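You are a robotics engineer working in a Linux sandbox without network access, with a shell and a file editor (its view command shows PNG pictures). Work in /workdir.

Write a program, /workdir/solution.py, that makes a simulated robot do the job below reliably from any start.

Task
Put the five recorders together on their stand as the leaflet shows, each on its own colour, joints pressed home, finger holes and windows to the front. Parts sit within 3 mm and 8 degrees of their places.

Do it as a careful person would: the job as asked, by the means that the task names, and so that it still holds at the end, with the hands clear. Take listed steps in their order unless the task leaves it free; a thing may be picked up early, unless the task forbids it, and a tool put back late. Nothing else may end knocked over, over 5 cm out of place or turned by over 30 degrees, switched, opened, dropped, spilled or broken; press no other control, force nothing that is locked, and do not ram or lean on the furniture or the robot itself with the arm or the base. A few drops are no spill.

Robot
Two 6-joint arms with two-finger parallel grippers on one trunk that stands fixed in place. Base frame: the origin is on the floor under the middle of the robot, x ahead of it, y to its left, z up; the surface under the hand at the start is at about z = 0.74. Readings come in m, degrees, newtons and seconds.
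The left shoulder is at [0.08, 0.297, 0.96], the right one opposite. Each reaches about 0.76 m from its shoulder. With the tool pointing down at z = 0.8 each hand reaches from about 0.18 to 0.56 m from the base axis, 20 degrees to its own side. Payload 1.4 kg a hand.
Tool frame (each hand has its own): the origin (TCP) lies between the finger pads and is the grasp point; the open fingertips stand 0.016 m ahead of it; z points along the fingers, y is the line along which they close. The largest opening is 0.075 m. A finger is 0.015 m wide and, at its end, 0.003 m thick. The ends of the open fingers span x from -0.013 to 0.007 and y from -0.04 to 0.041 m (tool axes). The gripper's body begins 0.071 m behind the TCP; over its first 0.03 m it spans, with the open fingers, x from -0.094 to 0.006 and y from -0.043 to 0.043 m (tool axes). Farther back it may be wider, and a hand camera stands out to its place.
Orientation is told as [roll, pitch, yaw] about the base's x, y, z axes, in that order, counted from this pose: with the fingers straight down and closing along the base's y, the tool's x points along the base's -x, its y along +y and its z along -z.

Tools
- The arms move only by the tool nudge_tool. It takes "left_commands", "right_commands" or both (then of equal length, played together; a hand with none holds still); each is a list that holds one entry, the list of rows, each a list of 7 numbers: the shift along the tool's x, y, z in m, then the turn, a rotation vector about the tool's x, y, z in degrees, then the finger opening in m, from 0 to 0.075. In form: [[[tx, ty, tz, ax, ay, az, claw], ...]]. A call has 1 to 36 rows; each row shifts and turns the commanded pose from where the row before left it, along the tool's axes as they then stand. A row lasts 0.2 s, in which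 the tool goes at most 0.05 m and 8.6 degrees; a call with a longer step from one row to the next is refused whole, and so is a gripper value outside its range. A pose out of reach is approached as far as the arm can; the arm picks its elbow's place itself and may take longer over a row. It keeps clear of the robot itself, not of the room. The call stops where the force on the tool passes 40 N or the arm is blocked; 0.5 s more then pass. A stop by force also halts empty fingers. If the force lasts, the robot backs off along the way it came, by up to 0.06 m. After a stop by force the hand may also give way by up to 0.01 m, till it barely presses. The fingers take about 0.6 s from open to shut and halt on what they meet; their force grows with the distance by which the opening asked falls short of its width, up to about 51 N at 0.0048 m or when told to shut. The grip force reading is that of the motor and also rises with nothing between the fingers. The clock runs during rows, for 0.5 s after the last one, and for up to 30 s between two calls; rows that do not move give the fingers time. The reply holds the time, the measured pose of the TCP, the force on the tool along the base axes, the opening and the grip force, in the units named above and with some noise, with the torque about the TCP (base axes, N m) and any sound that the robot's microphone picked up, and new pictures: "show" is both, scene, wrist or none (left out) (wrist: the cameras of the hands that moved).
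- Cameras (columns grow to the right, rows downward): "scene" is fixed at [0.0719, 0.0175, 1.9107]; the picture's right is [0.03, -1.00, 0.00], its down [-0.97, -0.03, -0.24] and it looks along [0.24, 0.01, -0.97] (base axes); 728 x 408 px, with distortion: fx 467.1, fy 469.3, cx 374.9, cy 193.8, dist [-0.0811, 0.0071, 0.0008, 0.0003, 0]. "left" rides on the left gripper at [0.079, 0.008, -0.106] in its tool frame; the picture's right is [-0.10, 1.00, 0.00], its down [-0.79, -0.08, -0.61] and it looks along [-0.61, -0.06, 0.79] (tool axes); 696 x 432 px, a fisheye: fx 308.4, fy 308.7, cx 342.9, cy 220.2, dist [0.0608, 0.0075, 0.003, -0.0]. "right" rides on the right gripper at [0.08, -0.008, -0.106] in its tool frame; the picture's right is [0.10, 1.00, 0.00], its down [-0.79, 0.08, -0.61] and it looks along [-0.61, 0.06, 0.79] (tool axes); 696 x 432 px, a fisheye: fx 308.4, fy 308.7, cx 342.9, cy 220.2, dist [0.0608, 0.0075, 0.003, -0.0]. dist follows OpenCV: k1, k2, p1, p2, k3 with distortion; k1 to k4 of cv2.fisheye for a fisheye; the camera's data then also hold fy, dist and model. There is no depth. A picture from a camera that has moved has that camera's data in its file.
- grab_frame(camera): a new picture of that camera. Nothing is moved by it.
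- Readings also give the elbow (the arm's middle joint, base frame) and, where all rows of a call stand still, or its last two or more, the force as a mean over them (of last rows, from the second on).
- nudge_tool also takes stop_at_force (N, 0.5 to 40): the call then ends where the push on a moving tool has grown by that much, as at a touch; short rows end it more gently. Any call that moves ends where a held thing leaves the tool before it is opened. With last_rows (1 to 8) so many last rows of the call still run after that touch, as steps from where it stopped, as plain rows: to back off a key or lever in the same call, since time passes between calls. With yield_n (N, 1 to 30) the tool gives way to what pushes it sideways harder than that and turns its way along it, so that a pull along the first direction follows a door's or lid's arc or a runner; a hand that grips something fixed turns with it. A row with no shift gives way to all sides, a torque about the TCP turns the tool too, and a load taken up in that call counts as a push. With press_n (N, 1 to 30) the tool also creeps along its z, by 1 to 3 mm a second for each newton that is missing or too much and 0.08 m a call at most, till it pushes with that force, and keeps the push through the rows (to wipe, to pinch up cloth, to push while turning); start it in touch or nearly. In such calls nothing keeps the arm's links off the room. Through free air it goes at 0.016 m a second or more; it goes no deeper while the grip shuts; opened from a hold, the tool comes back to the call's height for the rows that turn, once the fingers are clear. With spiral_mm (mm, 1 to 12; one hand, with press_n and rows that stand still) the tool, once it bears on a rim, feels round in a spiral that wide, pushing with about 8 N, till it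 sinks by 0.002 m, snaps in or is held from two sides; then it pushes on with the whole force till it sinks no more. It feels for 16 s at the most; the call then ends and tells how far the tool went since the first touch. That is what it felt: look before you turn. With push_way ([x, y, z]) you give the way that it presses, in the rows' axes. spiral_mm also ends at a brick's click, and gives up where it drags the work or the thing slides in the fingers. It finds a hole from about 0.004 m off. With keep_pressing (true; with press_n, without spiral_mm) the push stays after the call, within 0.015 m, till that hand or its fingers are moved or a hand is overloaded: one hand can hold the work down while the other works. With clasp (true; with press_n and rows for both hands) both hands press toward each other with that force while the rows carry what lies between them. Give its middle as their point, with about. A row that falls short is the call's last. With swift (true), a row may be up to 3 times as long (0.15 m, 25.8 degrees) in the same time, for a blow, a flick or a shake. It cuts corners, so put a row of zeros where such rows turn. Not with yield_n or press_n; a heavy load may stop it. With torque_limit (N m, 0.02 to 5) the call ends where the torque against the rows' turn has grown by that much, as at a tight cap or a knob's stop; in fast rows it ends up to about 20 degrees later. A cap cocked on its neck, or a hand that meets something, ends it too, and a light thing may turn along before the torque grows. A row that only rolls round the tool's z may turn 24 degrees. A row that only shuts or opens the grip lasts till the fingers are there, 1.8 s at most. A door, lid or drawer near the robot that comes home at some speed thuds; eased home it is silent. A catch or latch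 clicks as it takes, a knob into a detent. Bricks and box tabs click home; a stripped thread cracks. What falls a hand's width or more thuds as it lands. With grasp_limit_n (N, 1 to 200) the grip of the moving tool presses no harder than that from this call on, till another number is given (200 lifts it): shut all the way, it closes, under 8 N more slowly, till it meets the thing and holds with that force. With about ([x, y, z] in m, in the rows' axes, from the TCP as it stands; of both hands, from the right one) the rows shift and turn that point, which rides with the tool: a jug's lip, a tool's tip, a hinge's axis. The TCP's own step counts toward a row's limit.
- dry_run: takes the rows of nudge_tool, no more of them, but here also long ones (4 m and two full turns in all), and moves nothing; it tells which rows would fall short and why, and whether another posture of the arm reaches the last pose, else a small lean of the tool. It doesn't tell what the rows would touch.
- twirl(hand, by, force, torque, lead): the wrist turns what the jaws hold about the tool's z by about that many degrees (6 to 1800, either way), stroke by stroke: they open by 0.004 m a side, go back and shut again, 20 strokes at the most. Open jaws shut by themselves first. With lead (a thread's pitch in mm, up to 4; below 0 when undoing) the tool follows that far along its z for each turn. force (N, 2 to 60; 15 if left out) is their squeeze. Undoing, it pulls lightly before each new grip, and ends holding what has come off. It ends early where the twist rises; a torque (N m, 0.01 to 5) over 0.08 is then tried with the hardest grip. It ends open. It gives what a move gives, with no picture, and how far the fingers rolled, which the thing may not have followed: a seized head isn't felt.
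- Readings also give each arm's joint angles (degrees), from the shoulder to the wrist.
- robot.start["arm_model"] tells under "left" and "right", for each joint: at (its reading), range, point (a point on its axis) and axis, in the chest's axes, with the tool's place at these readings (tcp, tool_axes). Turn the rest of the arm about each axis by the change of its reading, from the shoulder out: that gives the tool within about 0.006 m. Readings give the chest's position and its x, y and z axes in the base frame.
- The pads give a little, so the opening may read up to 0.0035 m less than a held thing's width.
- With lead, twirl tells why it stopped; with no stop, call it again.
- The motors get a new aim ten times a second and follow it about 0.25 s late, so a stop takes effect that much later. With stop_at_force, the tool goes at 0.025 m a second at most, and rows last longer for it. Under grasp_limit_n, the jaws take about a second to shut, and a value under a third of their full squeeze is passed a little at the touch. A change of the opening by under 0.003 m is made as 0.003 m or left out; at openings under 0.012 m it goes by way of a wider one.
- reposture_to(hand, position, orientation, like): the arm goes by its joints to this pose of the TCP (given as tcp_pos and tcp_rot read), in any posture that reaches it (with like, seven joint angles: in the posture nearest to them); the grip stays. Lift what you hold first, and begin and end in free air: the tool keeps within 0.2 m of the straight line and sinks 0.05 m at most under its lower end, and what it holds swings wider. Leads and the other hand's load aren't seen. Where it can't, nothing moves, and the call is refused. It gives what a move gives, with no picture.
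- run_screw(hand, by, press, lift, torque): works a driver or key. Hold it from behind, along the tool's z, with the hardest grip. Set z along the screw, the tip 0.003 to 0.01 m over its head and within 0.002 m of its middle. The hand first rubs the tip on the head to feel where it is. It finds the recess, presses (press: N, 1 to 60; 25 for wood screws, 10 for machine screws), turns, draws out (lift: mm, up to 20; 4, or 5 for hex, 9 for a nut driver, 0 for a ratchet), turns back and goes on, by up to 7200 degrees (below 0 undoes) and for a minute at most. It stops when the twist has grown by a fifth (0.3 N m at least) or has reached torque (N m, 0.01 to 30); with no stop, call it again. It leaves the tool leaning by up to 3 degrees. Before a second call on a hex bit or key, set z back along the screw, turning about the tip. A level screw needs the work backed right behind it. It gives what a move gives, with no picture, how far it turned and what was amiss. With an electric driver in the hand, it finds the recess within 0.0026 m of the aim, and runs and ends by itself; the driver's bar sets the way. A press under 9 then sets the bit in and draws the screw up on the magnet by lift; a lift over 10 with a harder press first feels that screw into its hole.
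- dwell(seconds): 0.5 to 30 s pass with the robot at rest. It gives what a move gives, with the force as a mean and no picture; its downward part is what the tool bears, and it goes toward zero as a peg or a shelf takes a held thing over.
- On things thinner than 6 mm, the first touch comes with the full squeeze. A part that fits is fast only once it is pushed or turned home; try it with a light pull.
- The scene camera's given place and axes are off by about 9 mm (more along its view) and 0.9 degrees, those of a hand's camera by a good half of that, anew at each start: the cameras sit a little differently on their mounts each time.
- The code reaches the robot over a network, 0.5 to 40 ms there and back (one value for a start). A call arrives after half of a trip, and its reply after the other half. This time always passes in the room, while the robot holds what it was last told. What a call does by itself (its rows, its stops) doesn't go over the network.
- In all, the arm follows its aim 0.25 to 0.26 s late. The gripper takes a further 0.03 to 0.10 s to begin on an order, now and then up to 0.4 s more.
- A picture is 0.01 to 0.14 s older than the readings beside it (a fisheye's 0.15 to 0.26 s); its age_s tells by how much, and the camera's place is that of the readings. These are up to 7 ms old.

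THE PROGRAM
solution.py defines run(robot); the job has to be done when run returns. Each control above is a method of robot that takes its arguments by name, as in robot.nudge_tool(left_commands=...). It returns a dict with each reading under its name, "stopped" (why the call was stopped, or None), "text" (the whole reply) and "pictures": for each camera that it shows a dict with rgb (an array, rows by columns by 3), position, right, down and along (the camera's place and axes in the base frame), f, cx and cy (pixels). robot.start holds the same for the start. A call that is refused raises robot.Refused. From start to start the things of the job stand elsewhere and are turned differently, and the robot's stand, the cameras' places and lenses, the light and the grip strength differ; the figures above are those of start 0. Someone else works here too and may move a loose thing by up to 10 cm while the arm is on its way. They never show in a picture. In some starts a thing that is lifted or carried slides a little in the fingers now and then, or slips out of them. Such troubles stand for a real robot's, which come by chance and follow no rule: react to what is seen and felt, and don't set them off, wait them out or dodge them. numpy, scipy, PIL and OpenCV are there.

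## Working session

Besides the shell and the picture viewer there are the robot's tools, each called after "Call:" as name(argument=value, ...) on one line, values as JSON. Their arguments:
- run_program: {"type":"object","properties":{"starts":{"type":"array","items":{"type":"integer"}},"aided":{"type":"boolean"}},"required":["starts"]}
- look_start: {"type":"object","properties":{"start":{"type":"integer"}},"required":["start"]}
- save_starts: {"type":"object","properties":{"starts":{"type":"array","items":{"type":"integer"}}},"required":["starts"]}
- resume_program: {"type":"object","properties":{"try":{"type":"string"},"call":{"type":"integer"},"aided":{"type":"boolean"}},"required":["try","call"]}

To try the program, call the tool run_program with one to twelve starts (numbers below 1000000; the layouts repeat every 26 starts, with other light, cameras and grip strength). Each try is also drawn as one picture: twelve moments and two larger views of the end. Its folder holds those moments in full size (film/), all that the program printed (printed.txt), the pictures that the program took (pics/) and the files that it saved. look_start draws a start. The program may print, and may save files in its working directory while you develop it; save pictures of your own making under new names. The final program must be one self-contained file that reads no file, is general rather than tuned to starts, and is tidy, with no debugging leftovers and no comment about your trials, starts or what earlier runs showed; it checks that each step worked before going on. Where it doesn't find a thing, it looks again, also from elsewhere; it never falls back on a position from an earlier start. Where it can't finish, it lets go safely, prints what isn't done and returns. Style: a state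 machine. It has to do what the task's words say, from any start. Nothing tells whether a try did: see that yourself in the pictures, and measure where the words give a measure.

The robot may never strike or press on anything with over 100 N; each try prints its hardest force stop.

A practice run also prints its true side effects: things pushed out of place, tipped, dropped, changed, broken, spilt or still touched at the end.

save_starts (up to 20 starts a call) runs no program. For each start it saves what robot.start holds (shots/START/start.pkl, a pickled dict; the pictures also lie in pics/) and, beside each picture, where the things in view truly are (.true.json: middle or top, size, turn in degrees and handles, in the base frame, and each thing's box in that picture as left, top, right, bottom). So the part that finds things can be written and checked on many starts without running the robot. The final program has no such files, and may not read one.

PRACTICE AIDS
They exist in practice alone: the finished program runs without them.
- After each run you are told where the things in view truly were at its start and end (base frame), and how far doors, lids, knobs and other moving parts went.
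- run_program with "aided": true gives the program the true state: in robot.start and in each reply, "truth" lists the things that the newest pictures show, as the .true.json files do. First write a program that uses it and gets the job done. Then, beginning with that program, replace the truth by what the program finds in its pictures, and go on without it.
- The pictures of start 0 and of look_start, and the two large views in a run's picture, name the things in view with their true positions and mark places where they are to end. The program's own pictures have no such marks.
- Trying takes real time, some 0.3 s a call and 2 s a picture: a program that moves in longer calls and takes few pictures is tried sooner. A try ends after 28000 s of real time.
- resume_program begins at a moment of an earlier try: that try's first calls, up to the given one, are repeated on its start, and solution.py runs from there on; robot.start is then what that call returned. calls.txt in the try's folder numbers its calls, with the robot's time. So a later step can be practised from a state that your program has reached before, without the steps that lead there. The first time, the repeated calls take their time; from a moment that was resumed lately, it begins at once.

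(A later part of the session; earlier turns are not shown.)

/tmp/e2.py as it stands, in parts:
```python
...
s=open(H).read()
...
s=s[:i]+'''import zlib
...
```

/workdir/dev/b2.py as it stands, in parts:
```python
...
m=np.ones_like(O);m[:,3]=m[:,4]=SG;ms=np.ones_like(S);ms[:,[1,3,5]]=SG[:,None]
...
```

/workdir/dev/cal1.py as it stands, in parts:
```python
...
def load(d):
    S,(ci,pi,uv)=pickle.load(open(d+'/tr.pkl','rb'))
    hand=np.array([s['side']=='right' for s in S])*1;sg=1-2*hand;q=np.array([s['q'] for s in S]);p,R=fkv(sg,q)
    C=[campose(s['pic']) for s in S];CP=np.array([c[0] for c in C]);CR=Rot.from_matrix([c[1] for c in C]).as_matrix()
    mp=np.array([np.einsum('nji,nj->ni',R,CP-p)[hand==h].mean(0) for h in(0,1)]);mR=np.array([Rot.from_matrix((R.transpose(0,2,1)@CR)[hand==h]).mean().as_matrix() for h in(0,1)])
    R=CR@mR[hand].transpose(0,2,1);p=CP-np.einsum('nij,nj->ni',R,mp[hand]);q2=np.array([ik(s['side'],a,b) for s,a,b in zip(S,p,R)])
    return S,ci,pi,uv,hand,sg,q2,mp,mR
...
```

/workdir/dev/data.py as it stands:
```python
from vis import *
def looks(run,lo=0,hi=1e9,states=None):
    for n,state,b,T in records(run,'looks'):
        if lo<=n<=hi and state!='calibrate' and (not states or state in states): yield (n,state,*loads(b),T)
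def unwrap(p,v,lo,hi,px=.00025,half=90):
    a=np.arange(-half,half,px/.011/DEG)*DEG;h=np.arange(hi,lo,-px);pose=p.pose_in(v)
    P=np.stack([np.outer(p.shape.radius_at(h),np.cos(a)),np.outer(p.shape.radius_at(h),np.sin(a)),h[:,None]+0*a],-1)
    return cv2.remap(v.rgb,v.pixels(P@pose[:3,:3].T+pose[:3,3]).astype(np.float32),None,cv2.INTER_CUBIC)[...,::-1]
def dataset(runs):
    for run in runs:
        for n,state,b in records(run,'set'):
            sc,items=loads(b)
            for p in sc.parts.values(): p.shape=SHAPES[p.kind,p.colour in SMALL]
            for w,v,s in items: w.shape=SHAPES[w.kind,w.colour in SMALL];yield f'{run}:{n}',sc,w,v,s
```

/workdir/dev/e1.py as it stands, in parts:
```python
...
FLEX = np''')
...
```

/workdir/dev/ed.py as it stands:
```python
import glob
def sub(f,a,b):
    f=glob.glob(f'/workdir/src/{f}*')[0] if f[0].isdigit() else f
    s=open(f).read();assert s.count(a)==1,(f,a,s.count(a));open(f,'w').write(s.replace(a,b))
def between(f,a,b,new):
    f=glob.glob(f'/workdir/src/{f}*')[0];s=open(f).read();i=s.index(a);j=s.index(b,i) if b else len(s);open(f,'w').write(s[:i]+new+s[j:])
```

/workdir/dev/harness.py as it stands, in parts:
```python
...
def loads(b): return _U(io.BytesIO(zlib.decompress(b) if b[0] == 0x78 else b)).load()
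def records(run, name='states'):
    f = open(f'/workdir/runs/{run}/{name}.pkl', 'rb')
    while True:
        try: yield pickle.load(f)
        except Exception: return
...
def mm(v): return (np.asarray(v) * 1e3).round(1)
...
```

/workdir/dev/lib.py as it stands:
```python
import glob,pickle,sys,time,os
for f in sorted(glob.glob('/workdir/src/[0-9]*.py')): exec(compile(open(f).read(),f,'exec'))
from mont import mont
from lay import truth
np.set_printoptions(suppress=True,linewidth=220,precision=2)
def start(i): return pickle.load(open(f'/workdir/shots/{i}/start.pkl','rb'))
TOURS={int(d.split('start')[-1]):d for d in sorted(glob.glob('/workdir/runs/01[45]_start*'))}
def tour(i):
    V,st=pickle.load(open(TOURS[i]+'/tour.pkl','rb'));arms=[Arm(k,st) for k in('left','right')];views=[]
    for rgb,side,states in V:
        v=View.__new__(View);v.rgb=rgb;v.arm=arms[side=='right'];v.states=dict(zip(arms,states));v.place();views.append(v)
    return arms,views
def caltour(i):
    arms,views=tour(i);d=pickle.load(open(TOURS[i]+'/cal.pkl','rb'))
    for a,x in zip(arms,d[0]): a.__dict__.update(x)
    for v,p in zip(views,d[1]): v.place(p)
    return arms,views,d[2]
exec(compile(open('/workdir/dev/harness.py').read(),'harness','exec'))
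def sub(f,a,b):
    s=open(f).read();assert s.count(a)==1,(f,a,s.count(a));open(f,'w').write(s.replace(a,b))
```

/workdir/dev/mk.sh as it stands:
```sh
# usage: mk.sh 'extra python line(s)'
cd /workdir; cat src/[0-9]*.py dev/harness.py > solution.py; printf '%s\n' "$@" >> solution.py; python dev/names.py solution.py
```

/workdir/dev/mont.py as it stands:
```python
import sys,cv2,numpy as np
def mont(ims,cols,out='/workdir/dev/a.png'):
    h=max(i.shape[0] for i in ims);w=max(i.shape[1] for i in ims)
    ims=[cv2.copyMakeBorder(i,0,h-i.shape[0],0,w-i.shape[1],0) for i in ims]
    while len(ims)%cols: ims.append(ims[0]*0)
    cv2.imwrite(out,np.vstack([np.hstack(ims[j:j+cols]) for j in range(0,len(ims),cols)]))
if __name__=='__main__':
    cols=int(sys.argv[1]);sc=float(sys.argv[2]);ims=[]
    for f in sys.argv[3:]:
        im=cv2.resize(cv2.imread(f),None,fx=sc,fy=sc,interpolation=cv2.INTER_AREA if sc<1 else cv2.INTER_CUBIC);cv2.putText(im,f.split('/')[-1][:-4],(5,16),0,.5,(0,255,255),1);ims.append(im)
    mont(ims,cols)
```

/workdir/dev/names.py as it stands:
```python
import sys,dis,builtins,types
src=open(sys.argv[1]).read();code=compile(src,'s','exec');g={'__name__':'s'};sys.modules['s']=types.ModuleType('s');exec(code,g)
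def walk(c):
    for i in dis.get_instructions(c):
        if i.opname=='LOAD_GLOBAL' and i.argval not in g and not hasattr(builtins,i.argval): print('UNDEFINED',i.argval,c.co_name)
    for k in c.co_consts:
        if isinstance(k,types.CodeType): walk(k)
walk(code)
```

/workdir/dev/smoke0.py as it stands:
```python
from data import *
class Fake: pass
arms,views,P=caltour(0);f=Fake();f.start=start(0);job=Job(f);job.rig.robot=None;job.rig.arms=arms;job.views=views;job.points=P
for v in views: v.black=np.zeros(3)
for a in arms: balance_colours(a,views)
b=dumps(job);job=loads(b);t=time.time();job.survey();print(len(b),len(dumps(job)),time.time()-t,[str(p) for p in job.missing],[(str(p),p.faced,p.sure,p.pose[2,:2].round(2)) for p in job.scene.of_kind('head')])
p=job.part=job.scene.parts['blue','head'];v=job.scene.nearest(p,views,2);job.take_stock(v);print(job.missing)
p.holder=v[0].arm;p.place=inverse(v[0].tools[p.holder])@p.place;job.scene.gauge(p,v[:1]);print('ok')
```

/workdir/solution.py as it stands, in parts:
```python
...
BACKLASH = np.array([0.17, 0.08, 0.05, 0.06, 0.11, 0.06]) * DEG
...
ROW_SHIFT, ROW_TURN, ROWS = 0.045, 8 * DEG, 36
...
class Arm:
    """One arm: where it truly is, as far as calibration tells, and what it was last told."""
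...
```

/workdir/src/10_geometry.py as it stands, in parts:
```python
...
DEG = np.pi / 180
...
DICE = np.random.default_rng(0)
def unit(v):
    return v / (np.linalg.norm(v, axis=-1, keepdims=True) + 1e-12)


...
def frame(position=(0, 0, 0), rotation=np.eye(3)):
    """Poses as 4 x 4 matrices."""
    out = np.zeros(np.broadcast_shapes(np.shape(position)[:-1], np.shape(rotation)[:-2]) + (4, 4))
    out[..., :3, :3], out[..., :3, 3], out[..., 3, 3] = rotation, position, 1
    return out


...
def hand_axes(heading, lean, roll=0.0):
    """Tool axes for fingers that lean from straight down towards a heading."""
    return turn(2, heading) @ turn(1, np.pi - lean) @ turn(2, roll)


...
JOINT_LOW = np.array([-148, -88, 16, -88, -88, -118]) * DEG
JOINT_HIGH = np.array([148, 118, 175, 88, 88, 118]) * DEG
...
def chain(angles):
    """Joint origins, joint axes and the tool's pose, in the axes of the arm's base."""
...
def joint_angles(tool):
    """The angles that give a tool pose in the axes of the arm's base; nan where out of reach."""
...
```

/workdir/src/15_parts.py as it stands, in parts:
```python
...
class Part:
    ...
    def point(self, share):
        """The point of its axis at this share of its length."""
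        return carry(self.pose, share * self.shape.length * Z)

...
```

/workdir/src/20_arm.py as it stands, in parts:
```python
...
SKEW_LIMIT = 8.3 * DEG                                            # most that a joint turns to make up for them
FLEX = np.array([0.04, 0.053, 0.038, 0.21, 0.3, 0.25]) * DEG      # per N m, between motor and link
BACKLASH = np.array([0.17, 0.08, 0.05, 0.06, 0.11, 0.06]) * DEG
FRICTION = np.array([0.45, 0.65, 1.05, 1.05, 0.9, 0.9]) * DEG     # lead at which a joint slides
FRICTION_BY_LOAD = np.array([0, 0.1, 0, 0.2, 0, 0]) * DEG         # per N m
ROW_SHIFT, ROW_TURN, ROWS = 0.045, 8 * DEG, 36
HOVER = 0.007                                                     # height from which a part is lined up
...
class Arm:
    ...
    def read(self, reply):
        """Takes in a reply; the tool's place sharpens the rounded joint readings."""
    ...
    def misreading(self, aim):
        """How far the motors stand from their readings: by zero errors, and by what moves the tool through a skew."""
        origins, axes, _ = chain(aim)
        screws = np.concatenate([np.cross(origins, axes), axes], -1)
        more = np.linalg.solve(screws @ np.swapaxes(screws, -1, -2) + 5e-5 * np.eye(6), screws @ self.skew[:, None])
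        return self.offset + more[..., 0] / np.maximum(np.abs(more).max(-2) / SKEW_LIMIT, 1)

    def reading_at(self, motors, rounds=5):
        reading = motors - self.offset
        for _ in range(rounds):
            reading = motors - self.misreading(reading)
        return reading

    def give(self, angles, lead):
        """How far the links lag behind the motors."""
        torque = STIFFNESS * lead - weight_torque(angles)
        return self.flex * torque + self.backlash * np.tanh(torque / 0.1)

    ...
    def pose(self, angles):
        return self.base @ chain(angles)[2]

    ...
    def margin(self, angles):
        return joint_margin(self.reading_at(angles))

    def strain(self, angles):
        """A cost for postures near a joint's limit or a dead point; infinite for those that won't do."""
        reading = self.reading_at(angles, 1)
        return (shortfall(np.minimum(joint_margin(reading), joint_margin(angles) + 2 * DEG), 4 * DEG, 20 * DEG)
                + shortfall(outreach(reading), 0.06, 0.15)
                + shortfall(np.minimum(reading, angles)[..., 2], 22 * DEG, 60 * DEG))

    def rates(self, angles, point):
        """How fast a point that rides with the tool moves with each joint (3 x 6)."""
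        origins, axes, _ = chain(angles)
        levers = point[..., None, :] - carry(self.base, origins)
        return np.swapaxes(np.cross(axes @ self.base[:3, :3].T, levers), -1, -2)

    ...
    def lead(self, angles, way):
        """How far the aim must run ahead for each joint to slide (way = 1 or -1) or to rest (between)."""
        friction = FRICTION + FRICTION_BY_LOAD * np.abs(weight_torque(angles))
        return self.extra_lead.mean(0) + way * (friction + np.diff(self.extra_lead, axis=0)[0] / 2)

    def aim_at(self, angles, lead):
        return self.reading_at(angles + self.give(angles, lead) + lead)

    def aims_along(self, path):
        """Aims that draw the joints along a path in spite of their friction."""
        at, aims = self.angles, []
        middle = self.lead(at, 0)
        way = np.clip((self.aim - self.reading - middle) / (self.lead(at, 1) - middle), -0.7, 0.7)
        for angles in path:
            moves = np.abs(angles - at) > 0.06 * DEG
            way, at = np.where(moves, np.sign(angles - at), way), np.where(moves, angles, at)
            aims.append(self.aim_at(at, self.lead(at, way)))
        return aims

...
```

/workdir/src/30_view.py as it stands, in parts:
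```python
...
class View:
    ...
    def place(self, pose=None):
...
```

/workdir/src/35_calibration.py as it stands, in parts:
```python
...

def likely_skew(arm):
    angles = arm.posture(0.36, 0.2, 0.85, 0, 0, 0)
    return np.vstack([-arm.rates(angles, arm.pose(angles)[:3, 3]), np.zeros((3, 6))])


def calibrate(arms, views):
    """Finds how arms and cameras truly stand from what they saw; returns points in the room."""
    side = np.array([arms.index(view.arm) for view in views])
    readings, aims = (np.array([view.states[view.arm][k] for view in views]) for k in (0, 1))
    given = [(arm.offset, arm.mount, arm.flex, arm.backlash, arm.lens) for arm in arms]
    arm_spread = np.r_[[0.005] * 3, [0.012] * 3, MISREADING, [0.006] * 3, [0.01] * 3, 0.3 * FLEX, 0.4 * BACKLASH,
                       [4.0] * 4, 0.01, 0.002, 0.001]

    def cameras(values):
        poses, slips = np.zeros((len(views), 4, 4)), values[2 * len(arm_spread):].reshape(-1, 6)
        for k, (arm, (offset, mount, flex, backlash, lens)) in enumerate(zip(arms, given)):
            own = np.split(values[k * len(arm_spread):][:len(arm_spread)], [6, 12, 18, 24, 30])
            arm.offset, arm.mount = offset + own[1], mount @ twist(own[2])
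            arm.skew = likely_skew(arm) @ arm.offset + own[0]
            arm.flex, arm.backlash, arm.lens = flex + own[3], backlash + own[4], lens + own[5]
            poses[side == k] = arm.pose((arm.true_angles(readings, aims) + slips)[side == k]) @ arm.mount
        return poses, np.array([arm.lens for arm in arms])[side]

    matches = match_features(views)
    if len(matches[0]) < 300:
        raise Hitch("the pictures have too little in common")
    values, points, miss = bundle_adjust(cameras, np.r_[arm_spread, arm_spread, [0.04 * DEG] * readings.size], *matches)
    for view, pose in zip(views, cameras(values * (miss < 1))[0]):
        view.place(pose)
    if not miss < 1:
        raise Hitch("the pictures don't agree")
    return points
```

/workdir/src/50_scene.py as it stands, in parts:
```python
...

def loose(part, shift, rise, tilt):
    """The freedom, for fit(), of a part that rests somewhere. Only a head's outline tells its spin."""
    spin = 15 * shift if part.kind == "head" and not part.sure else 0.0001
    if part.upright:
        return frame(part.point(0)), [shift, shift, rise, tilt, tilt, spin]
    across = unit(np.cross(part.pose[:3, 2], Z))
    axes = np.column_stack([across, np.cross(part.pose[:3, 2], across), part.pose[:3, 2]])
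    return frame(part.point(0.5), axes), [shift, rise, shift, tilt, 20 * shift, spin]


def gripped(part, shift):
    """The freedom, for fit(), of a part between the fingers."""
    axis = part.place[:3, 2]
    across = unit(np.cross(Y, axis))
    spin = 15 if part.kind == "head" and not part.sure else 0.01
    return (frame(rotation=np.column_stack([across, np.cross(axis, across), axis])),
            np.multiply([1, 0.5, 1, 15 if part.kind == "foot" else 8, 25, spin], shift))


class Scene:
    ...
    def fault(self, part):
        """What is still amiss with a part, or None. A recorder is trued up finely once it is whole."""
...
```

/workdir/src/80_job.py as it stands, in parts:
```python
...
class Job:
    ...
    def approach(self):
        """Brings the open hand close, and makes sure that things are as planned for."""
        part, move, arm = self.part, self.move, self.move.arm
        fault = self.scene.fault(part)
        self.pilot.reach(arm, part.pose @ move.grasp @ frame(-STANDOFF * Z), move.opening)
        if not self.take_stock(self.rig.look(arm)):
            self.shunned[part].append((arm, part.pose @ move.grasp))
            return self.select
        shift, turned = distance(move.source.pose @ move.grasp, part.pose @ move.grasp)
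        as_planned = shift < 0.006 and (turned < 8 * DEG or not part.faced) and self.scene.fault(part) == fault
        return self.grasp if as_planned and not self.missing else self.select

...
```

```bash
cd /workdir/dev; cat >> b2.py <<'E'
print();res=[]
for x0,x1,y,z0,z1,rad in itertools.product((.15,.2,.25),(.35,.4,.45),(.1,.15,.2,.25),(-.2,-.15),(-.1,-.05,0),(0,1)):
    p=np.array(list(itertools.product((x0,x1),(-y,y),(z0,z1))));Q=joint_angles(frame(p,hand_axes(rad*np.arctan2(p[:,1],p[:,0]),0.)))
    if not np.isfinite(Q).all(): continue
    J=a.rates(Q,p+a.shoulder);B=np.vstack([np.hstack([np.eye(3),np.cross(s,np.eye(3))]) for s in p])
    E=np.concatenate([J[...,1:]*DEG,-J@a.give(Q,0)[...,None]],2).reshape(-1,6);M=-np.linalg.lstsq(B,E,rcond=None)[0].T*1e3
    r=np.sqrt(((O*m@M-S*ms)**2).mean(0));res.append((np.linalg.norm(r*[1,1,1,.4,.4,.4]),(x0,x1,y,z0,z1,rad),r))
for r in sorted(res,key=lambda r:r[0])[:5]: print(*r[1:])
E
python - <<'E'
from ed import *
sub('20',"[0.04, 0.053, 0.038, 0.21, 0.3, 0.25]) * DEG      #","[0.039, 0.041, 0.029, 0.21, 0.29, 0.25]) * DEG    #")
sub('20',"[0.17, 0.08, 0.05,","[0.16, 0.07, 0.05,")
E
python b2.py | tail -5
```

```text
(0.2, 0.4, 0.1, -0.2, -0.1, 0) [0.5 0.9 1.1 1.9 2.5 2.1]
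(0.2, 0.4, 0.1, -0.15, -0.05, 0) [0.4 0.9 1.2 1.9 2.5 2.1]
(0.2, 0.4, 0.1, -0.2, -0.05, 0) [0.4 0.9 1.2 1.7 2.5 2.1]
(0.2, 0.4, 0.1, -0.15, 0, 0) [0.3 0.9 1.3 1.7 2.4 2.1]
(0.25, 0.4, 0.1, -0.15, -0.05, 0) [0.3 1.  1.1 1.8 2.6 2.3]
```

```bash
cd /workdir/dev; python - <<'E'
from ed import *
between('35','def likely_skew','def calibrate','''def likely_skew(arm):
    """The motion that best makes up for zero errors and sag while the hand points down over the table."""
    spots = np.array(list(itertools.product((0.2, 0.4), (-0.1, 0.1), (-0.15, 0.0))))
    aims = joint_angles(frame(spots, hand_axes(0.0, 0.0)))
    true = chain(aims + arm.offset - arm.give(aims, 0.0))[2][:, :3, 3]
    terms = np.vstack([np.hstack([np.eye(3), np.cross(spot, np.eye(3))]) for spot in spots])
    return np.linalg.lstsq(terms, (spots - true).ravel(), rcond=None)[0]


''')
sub('35',"""            arm.skew = likely_skew(arm) @ arm.offset + own[0]
""","")
sub('35',"""lens + own[5]
""","""lens + own[5]
            arm.skew = likely_skew(arm) + own[0]
""")
sub('35',"[0.005] * 3, [0.012] * 3","[0.002] * 3, [0.005] * 3")
sub('35',"0.3 * FLEX, 0.4 * BACKLASH","0.2 * FLEX, 0.4 * BACKLASH")
sub('35',"[0.04 * DEG] * readings","[0.03 * DEG] * readings")
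E
export OMP_NUM_THREADS=1; (timeout 575 python b1.py 0 > o1 2>&1 &  timeout 575 python b1.py 1 > o2 2>&1; wait); cat o1 o2 | tr -d '.' | tr -s ' ' | paste -s -d';'; python - <<'E'
from lib import *
np.set_printoptions(precision=1)
for l in (2,6,16,17):
    l,W,A,sl=pickle.load(open(f'cache/r{l}.pkl','rb')); print(l,*[(a[0]/DEG,mm(a[1]).round()) for a in A]); k=np.argsort(-np.linalg.norm(sl,axis=1))[:3]; print(k,(sl[k]*100).round().tolist())
E
```

```text
0 021 0017 0016 [ 2 -0 0] [-0 -4 -2];2 020 0015 0018 [ 1 1 -0] [ 1 -2 -1];6 021 0019 0017 [-0 0 1] [0 0 2];8 022 0015 0020 [-0 -1 -2] [ 1 3 -2];10 021 0014 0025 [ 0 1 -2] [ 0 0 -2];12 021 0017 0021 [ 1 -0 -0] [-2 0 -0];14 022 0015 0019 [ 1 0 -1] [-0 -4 -0];16 021 0023 0022 [ 1 1 -0] [ 0 -2 0];18 023 0015 0017 [ 1 -0 -3] [ 0 6 -1];20 022 0015 0017 [1 1 0] [ 2 -3 1];22 024 0015 0022 [ 0 -1 -1] [-3 2 -2];24 022 0014 0015 [ 1 1 -1] [1 1 1];1 022 0015 0017 [ 0 -1 -1] [ 2 2 -1];3 021 0022 0018 [ 1 1 -0] [ 1 -3 -0];7 022 0017 0015 [-0 -0 -0] [-0 2 -1];9 023 0016 0018 [ 1 -0 -0] [-0 -0 -1];11 021 0024 0016 [ 1 -1 -0] [ 2 -1 -2];13 020 0017 0017 [ 2 -1 0] [-2 -1 -2];15 021 0017 0016 [ 0 -0 -2] [-0 1 -1];17 020 0024 0023 [ 1 -2 -2] [1 5 0];19 020 0017 0019 [ 1 1 -1] [-0 0 0];21 022 0017 0014 [-1 0 -0] [ 0 2 -0];23 022 0016 0014 [ 2 -1 -1] [ 2 -0 -3];25 021 0017 0014 [ 1 -0 -0] [ 1 -3 1]
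2 (array([-0. ,  0. ,  0.3, -0.4,  0.3,  2.4]), array([ -0.,  -3.,  -0.,  -1., -13.,   2.])) (array([-0.1,  0.6, -0.1,  3.1,  3.6, -0.2]), array([ 12.,   4.,  -4.,   4., -22.,  16.]))
[ 1 33 37] [[-6.0, 2.0, 1.0, 1.0, 4.0, 4.0], [-5.0, -1.0, -3.0, -2.0, 3.0, 1.0], [2.0, 1.0, 0.0, -1.0, 5.0, -3.0]]
6 (array([-0.1, -0.1, -0.4, -3.3, -4.1,  2.3]), array([-14.,  -5.,  -1.,  -7., -14., -24.])) (array([ 1.5, -0. ,  0.3,  3.5,  0.6,  2.8]), array([ 16.,   1.,  -3.,   2., -12., -28.]))
[ 5 32  6] [[-1.0, 0.0, -1.0, -2.0, -5.0, 4.0], [4.0, -1.0, -3.0, -2.0, -3.0, 1.0], [-2.0, -0.0, -1.0, -2.0, -3.0, 5.0]]
16 (array([ 1. ,  0.1,  0.2,  5.7, -0.2, -1.7]), array([ 23.,  -0.,  -5.,   2., -16., -17.])) (array([-0.6,  0.4,  0.1,  4. , -1.4, -2.3]), array([ 17.,   0.,  -3.,  -2., -16.,   4.]))
[26  3  1] [[-12.0, -1.0, -1.0, -1.0, 0.0, 10.0], [-10.0, -0.0, 2.0, 2.0, 4.0, 6.0], [7.0, 3.0, 3.0, 3.0, -6.0, -3.0]]
17 (array([-0. , -0.1,  0.2,  0.3,  0.6,  1.1]), array([  1.,   1.,  -0.,  -1., -16.,   3.])) (array([-0.1,  0.1, -0.2, -2.6,  2.1,  2. ]), array([-12.,   2.,   2.,  -2., -16.,  16.]))
[24  1  8] [[-12.0, 1.0, 1.0, 2.0, 8.0, 7.0], [-7.0, -5.0, -5.0, -3.0, 5.0, 3.0], [10.0, 2.0, -2.0, -2.0, -1.0, -5.0]]
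```

```bash
cd /workdir/dev; python - <<'E'
from ed import *
sub('50','''    across = unit(np.cross(part.pose[:3, 2], Z))
    axes = np.column_stack([across, np.cross(part.pose[:3, 2], across), part.pose[:3, 2]])
    return frame(part.point(0.5), axes), [''','''    return frame(part.point(0.5), axes_along(part.pose[:3, 2], Z)), [''')
sub('50','''    axis = part.place[:3, 2]
    across = unit(np.cross(Y, axis))
    spin = 15 if''','''    spin = 15 if''')
sub('50',"np.column_stack([across, np.cross(axis, across), axis])),","axes_along(part.place[:3, 2], -Y)),")
sub('50','''def loose(''','''def axes_along(axis, normal):
    """Axes with z along an axis and x square to a normal."""
    across = unit(np.cross(axis, normal))
    return np.column_stack([across, unit(np.cross(axis, across)), unit(axis)])


def loose(''')
sub('80','''        as_planned = shift < 0.006 and (turned < 8 * DEG or not part.faced) and self.scene.fault(part) == fault
''','''        slack = np.clip(0.0015 * self.effort[part], 0.006, 0.015)
        as_planned = shift < slack and (turned < 24 * slack or not part.faced) and self.scene.fault(part) == fault
''')
E
cat ins.py; cat > b3.py <<'E'
from lib import *
np.set_printoptions(precision=2)
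D=[]
for d in sorted(glob.glob(f'/workdir/runs/{sys.argv[1]}_*')):
    r=os.path.basename(d); C={n:rep for n,_,rep,_,_ in records(r,'calls')}
    for n,name,b in records(r):
        if name!='insert': continue
        job=loads(b);a=job.move.arm;a.skew=getattr(a,'skew',np.zeros(6));q0=a.reading.copy();at=a.angles;mid=a.lead(at,0);way=(a.aim-q0-mid)/(a.lead(at,1)-mid)
        a.read(C[n+1]);D.append((way,(a.reading-q0)/DEG))
W,Q=map(np.array,zip(*D))
for j in (0,2,3,4,5):
    print(j,*[f'[{lo},{hi}] n{s.sum()} {Q[s,j].mean():+.2f}±{Q[s,j].std():.2f};' for lo,hi in((-9,-.7),(-.7,-.3),(-.3,.3),(.3,.55),(.55,.7),(.7,9)) if (s:=(W[:,j]>lo)&(W[:,j]<=hi)).any()])
E
python b3.py 038;  python b3.py 037
```

```text
# insert statistics
from lib import *
rows=[]
for d in sorted(glob.glob('/workdir/runs/%s_start*'%sys.argv[1])):
    run=os.path.basename(d);C={r[0]:r for r in records(run,'calls')};S=list(records(run))
    for i,(n,st,b) in enumerate(S):
        if st!='insert': continue
        job=loads(b);p=job.part;arm=job.move.arm;m=job.move.target.mate;mouth=m.point(1)
        rad=unit((mouth-arm.shoulder)*[1,1,0]);A=np.array([rad,np.cross(Z,rad),Z])
        land=A@(arm.landing(p.place[:3,3],mouth[2])[0]-mouth);h0=p.point(0)[2]-mouth[2];q0=arm.angles
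        goal=arm.levelled(arm.angles,p.place[:3,3],mouth[2]-.005);arm.aim=arm.aims_along([goal]*3)[-1];arm.read(C[n+1][2])
        after=A@(p.point(0)-mouth);ok=S[i+1][1]!='recover'
        rows.append((run.replace('_start','/'),n,p.colour[:2]+p.kind[0],ok,mm(land)[:2],mm(h0),mm(after),((arm.angles-q0)/DEG).round(1),(A@p.pose[:3,2])[:2]/DEG,mm(A@(m.point(1)-job.scene.parts[p.colour,'seat'].point(0)))[:2]))
pickle.dump(rows,open('/tmp/ins.pkl','wb'))
for k in 'fbh':
    R=[r for r in rows if r[2][2]==k];a=np.array([r[6] for r in R if r[3]]);print(k,len(R),'after ok: mean',a.mean(0),'sd',a.std(0),'z pct',np.percentile(a[:,2],[5,50,95,100]),'tilt sd',np.array([r[8] for r in R]).std(0))
    for r in R:
        if not r[3]: print('  ',*r[:3],*[np.round(x,1) for x in r[4:]])
0 [-9,-0.7] n24 -0.00±0.03; [-0.7,-0.3] n55 +0.01±0.03; [-0.3,0.3] n2 +0.01±0.03; [0.3,0.55] n11 -0.02±0.03; [0.55,0.7] n34 +0.01±0.03; [0.7,9] n29 +0.02±0.04;
2 [-9,-0.7] n1 -0.19±0.00; [-0.7,-0.3] n12 -0.02±0.21; [-0.3,0.3] n26 +0.17±0.17; [0.3,0.55] n40 +0.13±0.15; [0.55,0.7] n59 +0.08±0.16; [0.7,9] n17 +0.29±0.28;
3 [-9,-0.7] n13 -0.33±0.14; [-0.7,-0.3] n3 -0.13±0.09; [0.3,0.55] n2 +0.09±0.12; [0.55,0.7] n13 +0.03±0.19; [0.7,9] n124 +0.00±0.15;
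4 [-9,-0.7] n56 -0.04±0.08; [-0.7,-0.3] n27 +0.00±0.05; [0.3,0.55] n2 +0.01±0.00; [0.55,0.7] n23 +0.03±0.05; [0.7,9] n47 +0.08±0.08;
5 [-9,-0.7] n6 -0.05±0.05; [-0.7,-0.3] n73 -0.00±0.05; [-0.3,0.3] n4 -0.05±0.05; [0.3,0.55] n10 +0.00±0.08; [0.55,0.7] n52 +0.05±0.09; [0.7,9] n10 +0.06±0.10;
0 [-9,-0.7] n25 +0.00±0.05; [-0.7,-0.3] n53 -0.01±0.05; [-0.3,0.3] n2 -0.05±0.05; [0.3,0.55] n7 -0.05±0.06; [0.55,0.7] n39 +0.01±0.04; [0.7,9] n15 +0.02±0.03;
2 [-9,-0.7] n3 -0.08±0.05; [-0.7,-0.3] n9 -0.04±0.27; [-0.3,0.3] n32 +0.10±0.18; [0.3,0.55] n32 +0.11±0.16; [0.55,0.7] n49 +0.08±0.10; [0.7,9] n16 +0.24±0.30;
3 [-9,-0.7] n10 -0.39±0.22; [-0.7,-0.3] n5 -0.20±0.11; [0.3,0.55] n1 -0.11±0.00; [0.55,0.7] n6 -0.11±0.13; [0.7,9] n119 -0.04±0.14;
4 [-9,-0.7] n54 +0.00±0.07; [-0.7,-0.3] n31 -0.02±0.09; [0.3,0.55] n3 -0.00±0.01; [0.55,0.7] n16 -0.00±0.07; [0.7,9] n37 -0.00±0.08;
5 [-9,-0.7] n7 -0.04±0.09; [-0.7,-0.3] n69 -0.01±0.06; [-0.3,0.3] n1 +0.00±0.00; [0.3,0.55] n12 +0.03±0.10; [0.55,0.7] n49 +0.03±0.06; [0.7,9] n3 -0.00±0.00;
```

```bash
cd /workdir/dev; echo "Arm.skew=np.zeros(6)" >> lib.py; python ins.py 037 | cut -c1-90; python ins.py 036 | cut -c1-90
```

```text
f 45 after ok: mean [-1.2  0.  -4.8] sd [0.5 0.7 1.9] z pct [-9.3 -4.3 -2.6 -1.7] tilt sd 
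b 50 after ok: mean [-1.6  0.3 -5.1] sd [0.6 0.7 2.2] z pct [-8.5 -5.3 -1.1  0.2] tilt sd 
   037/33 280 brb [-0.7  0.3] 5.8 [-1.4  0.3 -1.3] [ 0.   0.8  0.   0.  -0.  -0. ] [ 2.2 -
   037/34 337 blb [-0.1 -0. ] 4.9 [-2.9 -1.   0.8] [-0.1  0.1  0.5  0.1 -0.1 -0. ] [0.6 0.
   037/34 348 blb [-0.7  0.3] 8.7 [-1.6  0.3  0.4] [ 0.   1.   0.   0.1  0.1 -0. ] [ 0.7 -
   037/34 363 blb [-0.8  0.2] 9.8 [-2.6  0.2  0.7] [ 0.   0.8  0.4  0.1  0.  -0. ] [0.8 0.
   037/41 326 brb [0.1 0.4] 3.1 [-1.4 -0.7 -0.2] [-0.1  0.1  0.4 -0.  -0.1 -0.1] [ 0.5 -0.
h 46 after ok: mean [-0.4 -0.3 -4.1] sd [0.7 0.7 1.2] z pct [-6.  -4.  -2.2 -1.7] tilt sd 
   037/32 568 brh [-0.3  0.2] 3.9 [-2.4  0.2 -0.3] [-0.1  0.1  0.5  0.  -0.1  0. ] [ 1.1 -
f 38 after ok: mean [-1.2  0.1 -4.5] sd [0.5 0.5 1.4] z pct [-6.9 -4.  -2.9 -0.6] tilt sd 
b 39 after ok: mean [-1.8  0.4 -5. ] sd [0.5 0.6 1.8] z pct [-7.7 -5.2 -1.9 -0.5] tilt sd 
   036/55 288 crb [-0.7 -0.3] 3.9 [-3.6  0.1 -0. ] [ 0.  -0.   0.7 -0.  -0.   0. ] [ 1.  -
h 40 after ok: mean [-0.5 -0.1 -4. ] sd [0.7 0.7 0.9] z pct [-5.3 -4.  -2.7 -2.4] tilt sd 
   036/55 496 crh [0.4 0.3] 3.3 [ 1.8  0.4 -0. ] [ 0.   0.5  0.1 -0.5  0.1 -0.1] [1.1 1.2]
   036/55 508 crh [0.8 0.4] 4.7 [ 0.5 -0.7  0.1] [ 0.   0.7  0.1 -0.   0.4 -0. ] [0.2 0.3]
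   036/55 517 crh [-0.1  0.3] 5.2 [ 1.4 -1.2  0.9] [-0.   0.6  0.3 -0.7  0.6  0. ] [0.6 0.
```

```bash
cd /workdir/dev; python - <<'E'
from ed import *
sub('20','''ROW_SHIFT, ROW_TURN, ROWS''','''AT_REST = ((-0.7, -0.7, -0.4, -0.4, -0.6, -0.6),                  # shares of that lead between which it stays put
           (0.7, 0.7, 0.0, 0.6, 0.6, 0.6))
ROW_SHIFT, ROW_TURN, ROWS''')
sub('20',"- middle), -0.7, 0.7)","- middle), *AT_REST)")
E
cat > b4.py <<'E'
from lib import *
l,W,A,sl=pickle.load(open('cache/r16.pkl','rb'));a=Arm('left',start(0))
for sg in (1,-1):
    a.offset,a.skew=A[0][0]*sg,A[0][1]*sg
    Q=DICE.uniform(JOINT_LOW,JOINT_HIGH,(20000,6));Q[:,0]*=.5;Q[::3]=np.nan;t=time.time();c=a.strain(Q);print(time.time()-t);Q=Q[c<3]
    e=np.abs(a.reading_at(Q)+a.misreading(a.reading_at(Q))-Q).max(1)/DEG;print(len(Q),np.percentile(e,[50,90,99,99.9,100]).round(4),np.percentile(a.margin(Q)/DEG,[0,.1,1]))
t=time.time();[a.aim_at(Q[0],a.lead(Q[0],1)) for _ in range(100)];print(time.time()-t)
E
python b4.py; cat mock.py | head -20 | cut -c1-200; timeout 300 python smoke0.py 2>&1 | tail -3
```

```text
0.053766727447509766
7213 [0.  0.  0.  0.2 1.3] [0.1 2.9 4.3]
0.04799628257751465
7352 [0.  0.  0.  0.2 0.5] [1.4 3.5 4.3]
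0.060040950775146484
# offline state-machine test with ideal perception: python mock.py [-v] layouts...
from vis import *
import lib
class Bot:
    class Refused(Exception): pass
def drive(s,aims,show='none'):
    N[0]+=1
    for a,w in aims.items():
        for aim in a.stations(w):
            a.row_to(aim);a.reading=np.clip(a.reading,aim-a.lead(aim,1),aim-a.lead(aim,-1))
        a.width=a.opening or .026
def push(s,arm,tool,force,rows=3):
    if joint_margin(arm.aim_to_push(arm.solve(tool),force))<0: raise Hitch("can't push")
    if force[2]<-25: s.heard+='snap'
def face_stack(s,p,v): p.faced=p.sure=True
Rig.drive=drive;Rig.look=lambda s,*a:[];Rig.push=push;Rig.trim=lambda s,arm,tip,goal:s.slide(arm,frame(goal-arm.landing(tip,goal[2])[0])@arm.tool)
Scene.sight=lambda *a:True;Scene.gauge=lambda *a,**k:None;Scene.gone=lambda *a:[];Scene.face_stack=face_stack
lib.print=lambda *a:OUT.append('{'+str(a[0])+'}');import builtins
V='-v' in sys.argv
def load(i):
27480 31113 36.80565905570984 [] [('red head', False, False, array([-0.7, -0.7])), ('cream head', True, False, array([-0.,  1.])), ('brown head', True, False, array([0., 1.])), ('blue head', True, False, array([0.1, 1. ])), ('green head', True, False, array([0., 1.]))]
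[]
ok
```

```bash
cd /workdir; sh dev/mk.sh "STOP=lambda job,s: SPY[0].n>1400"; python -c "import solution"
```

```text
(no output)
```

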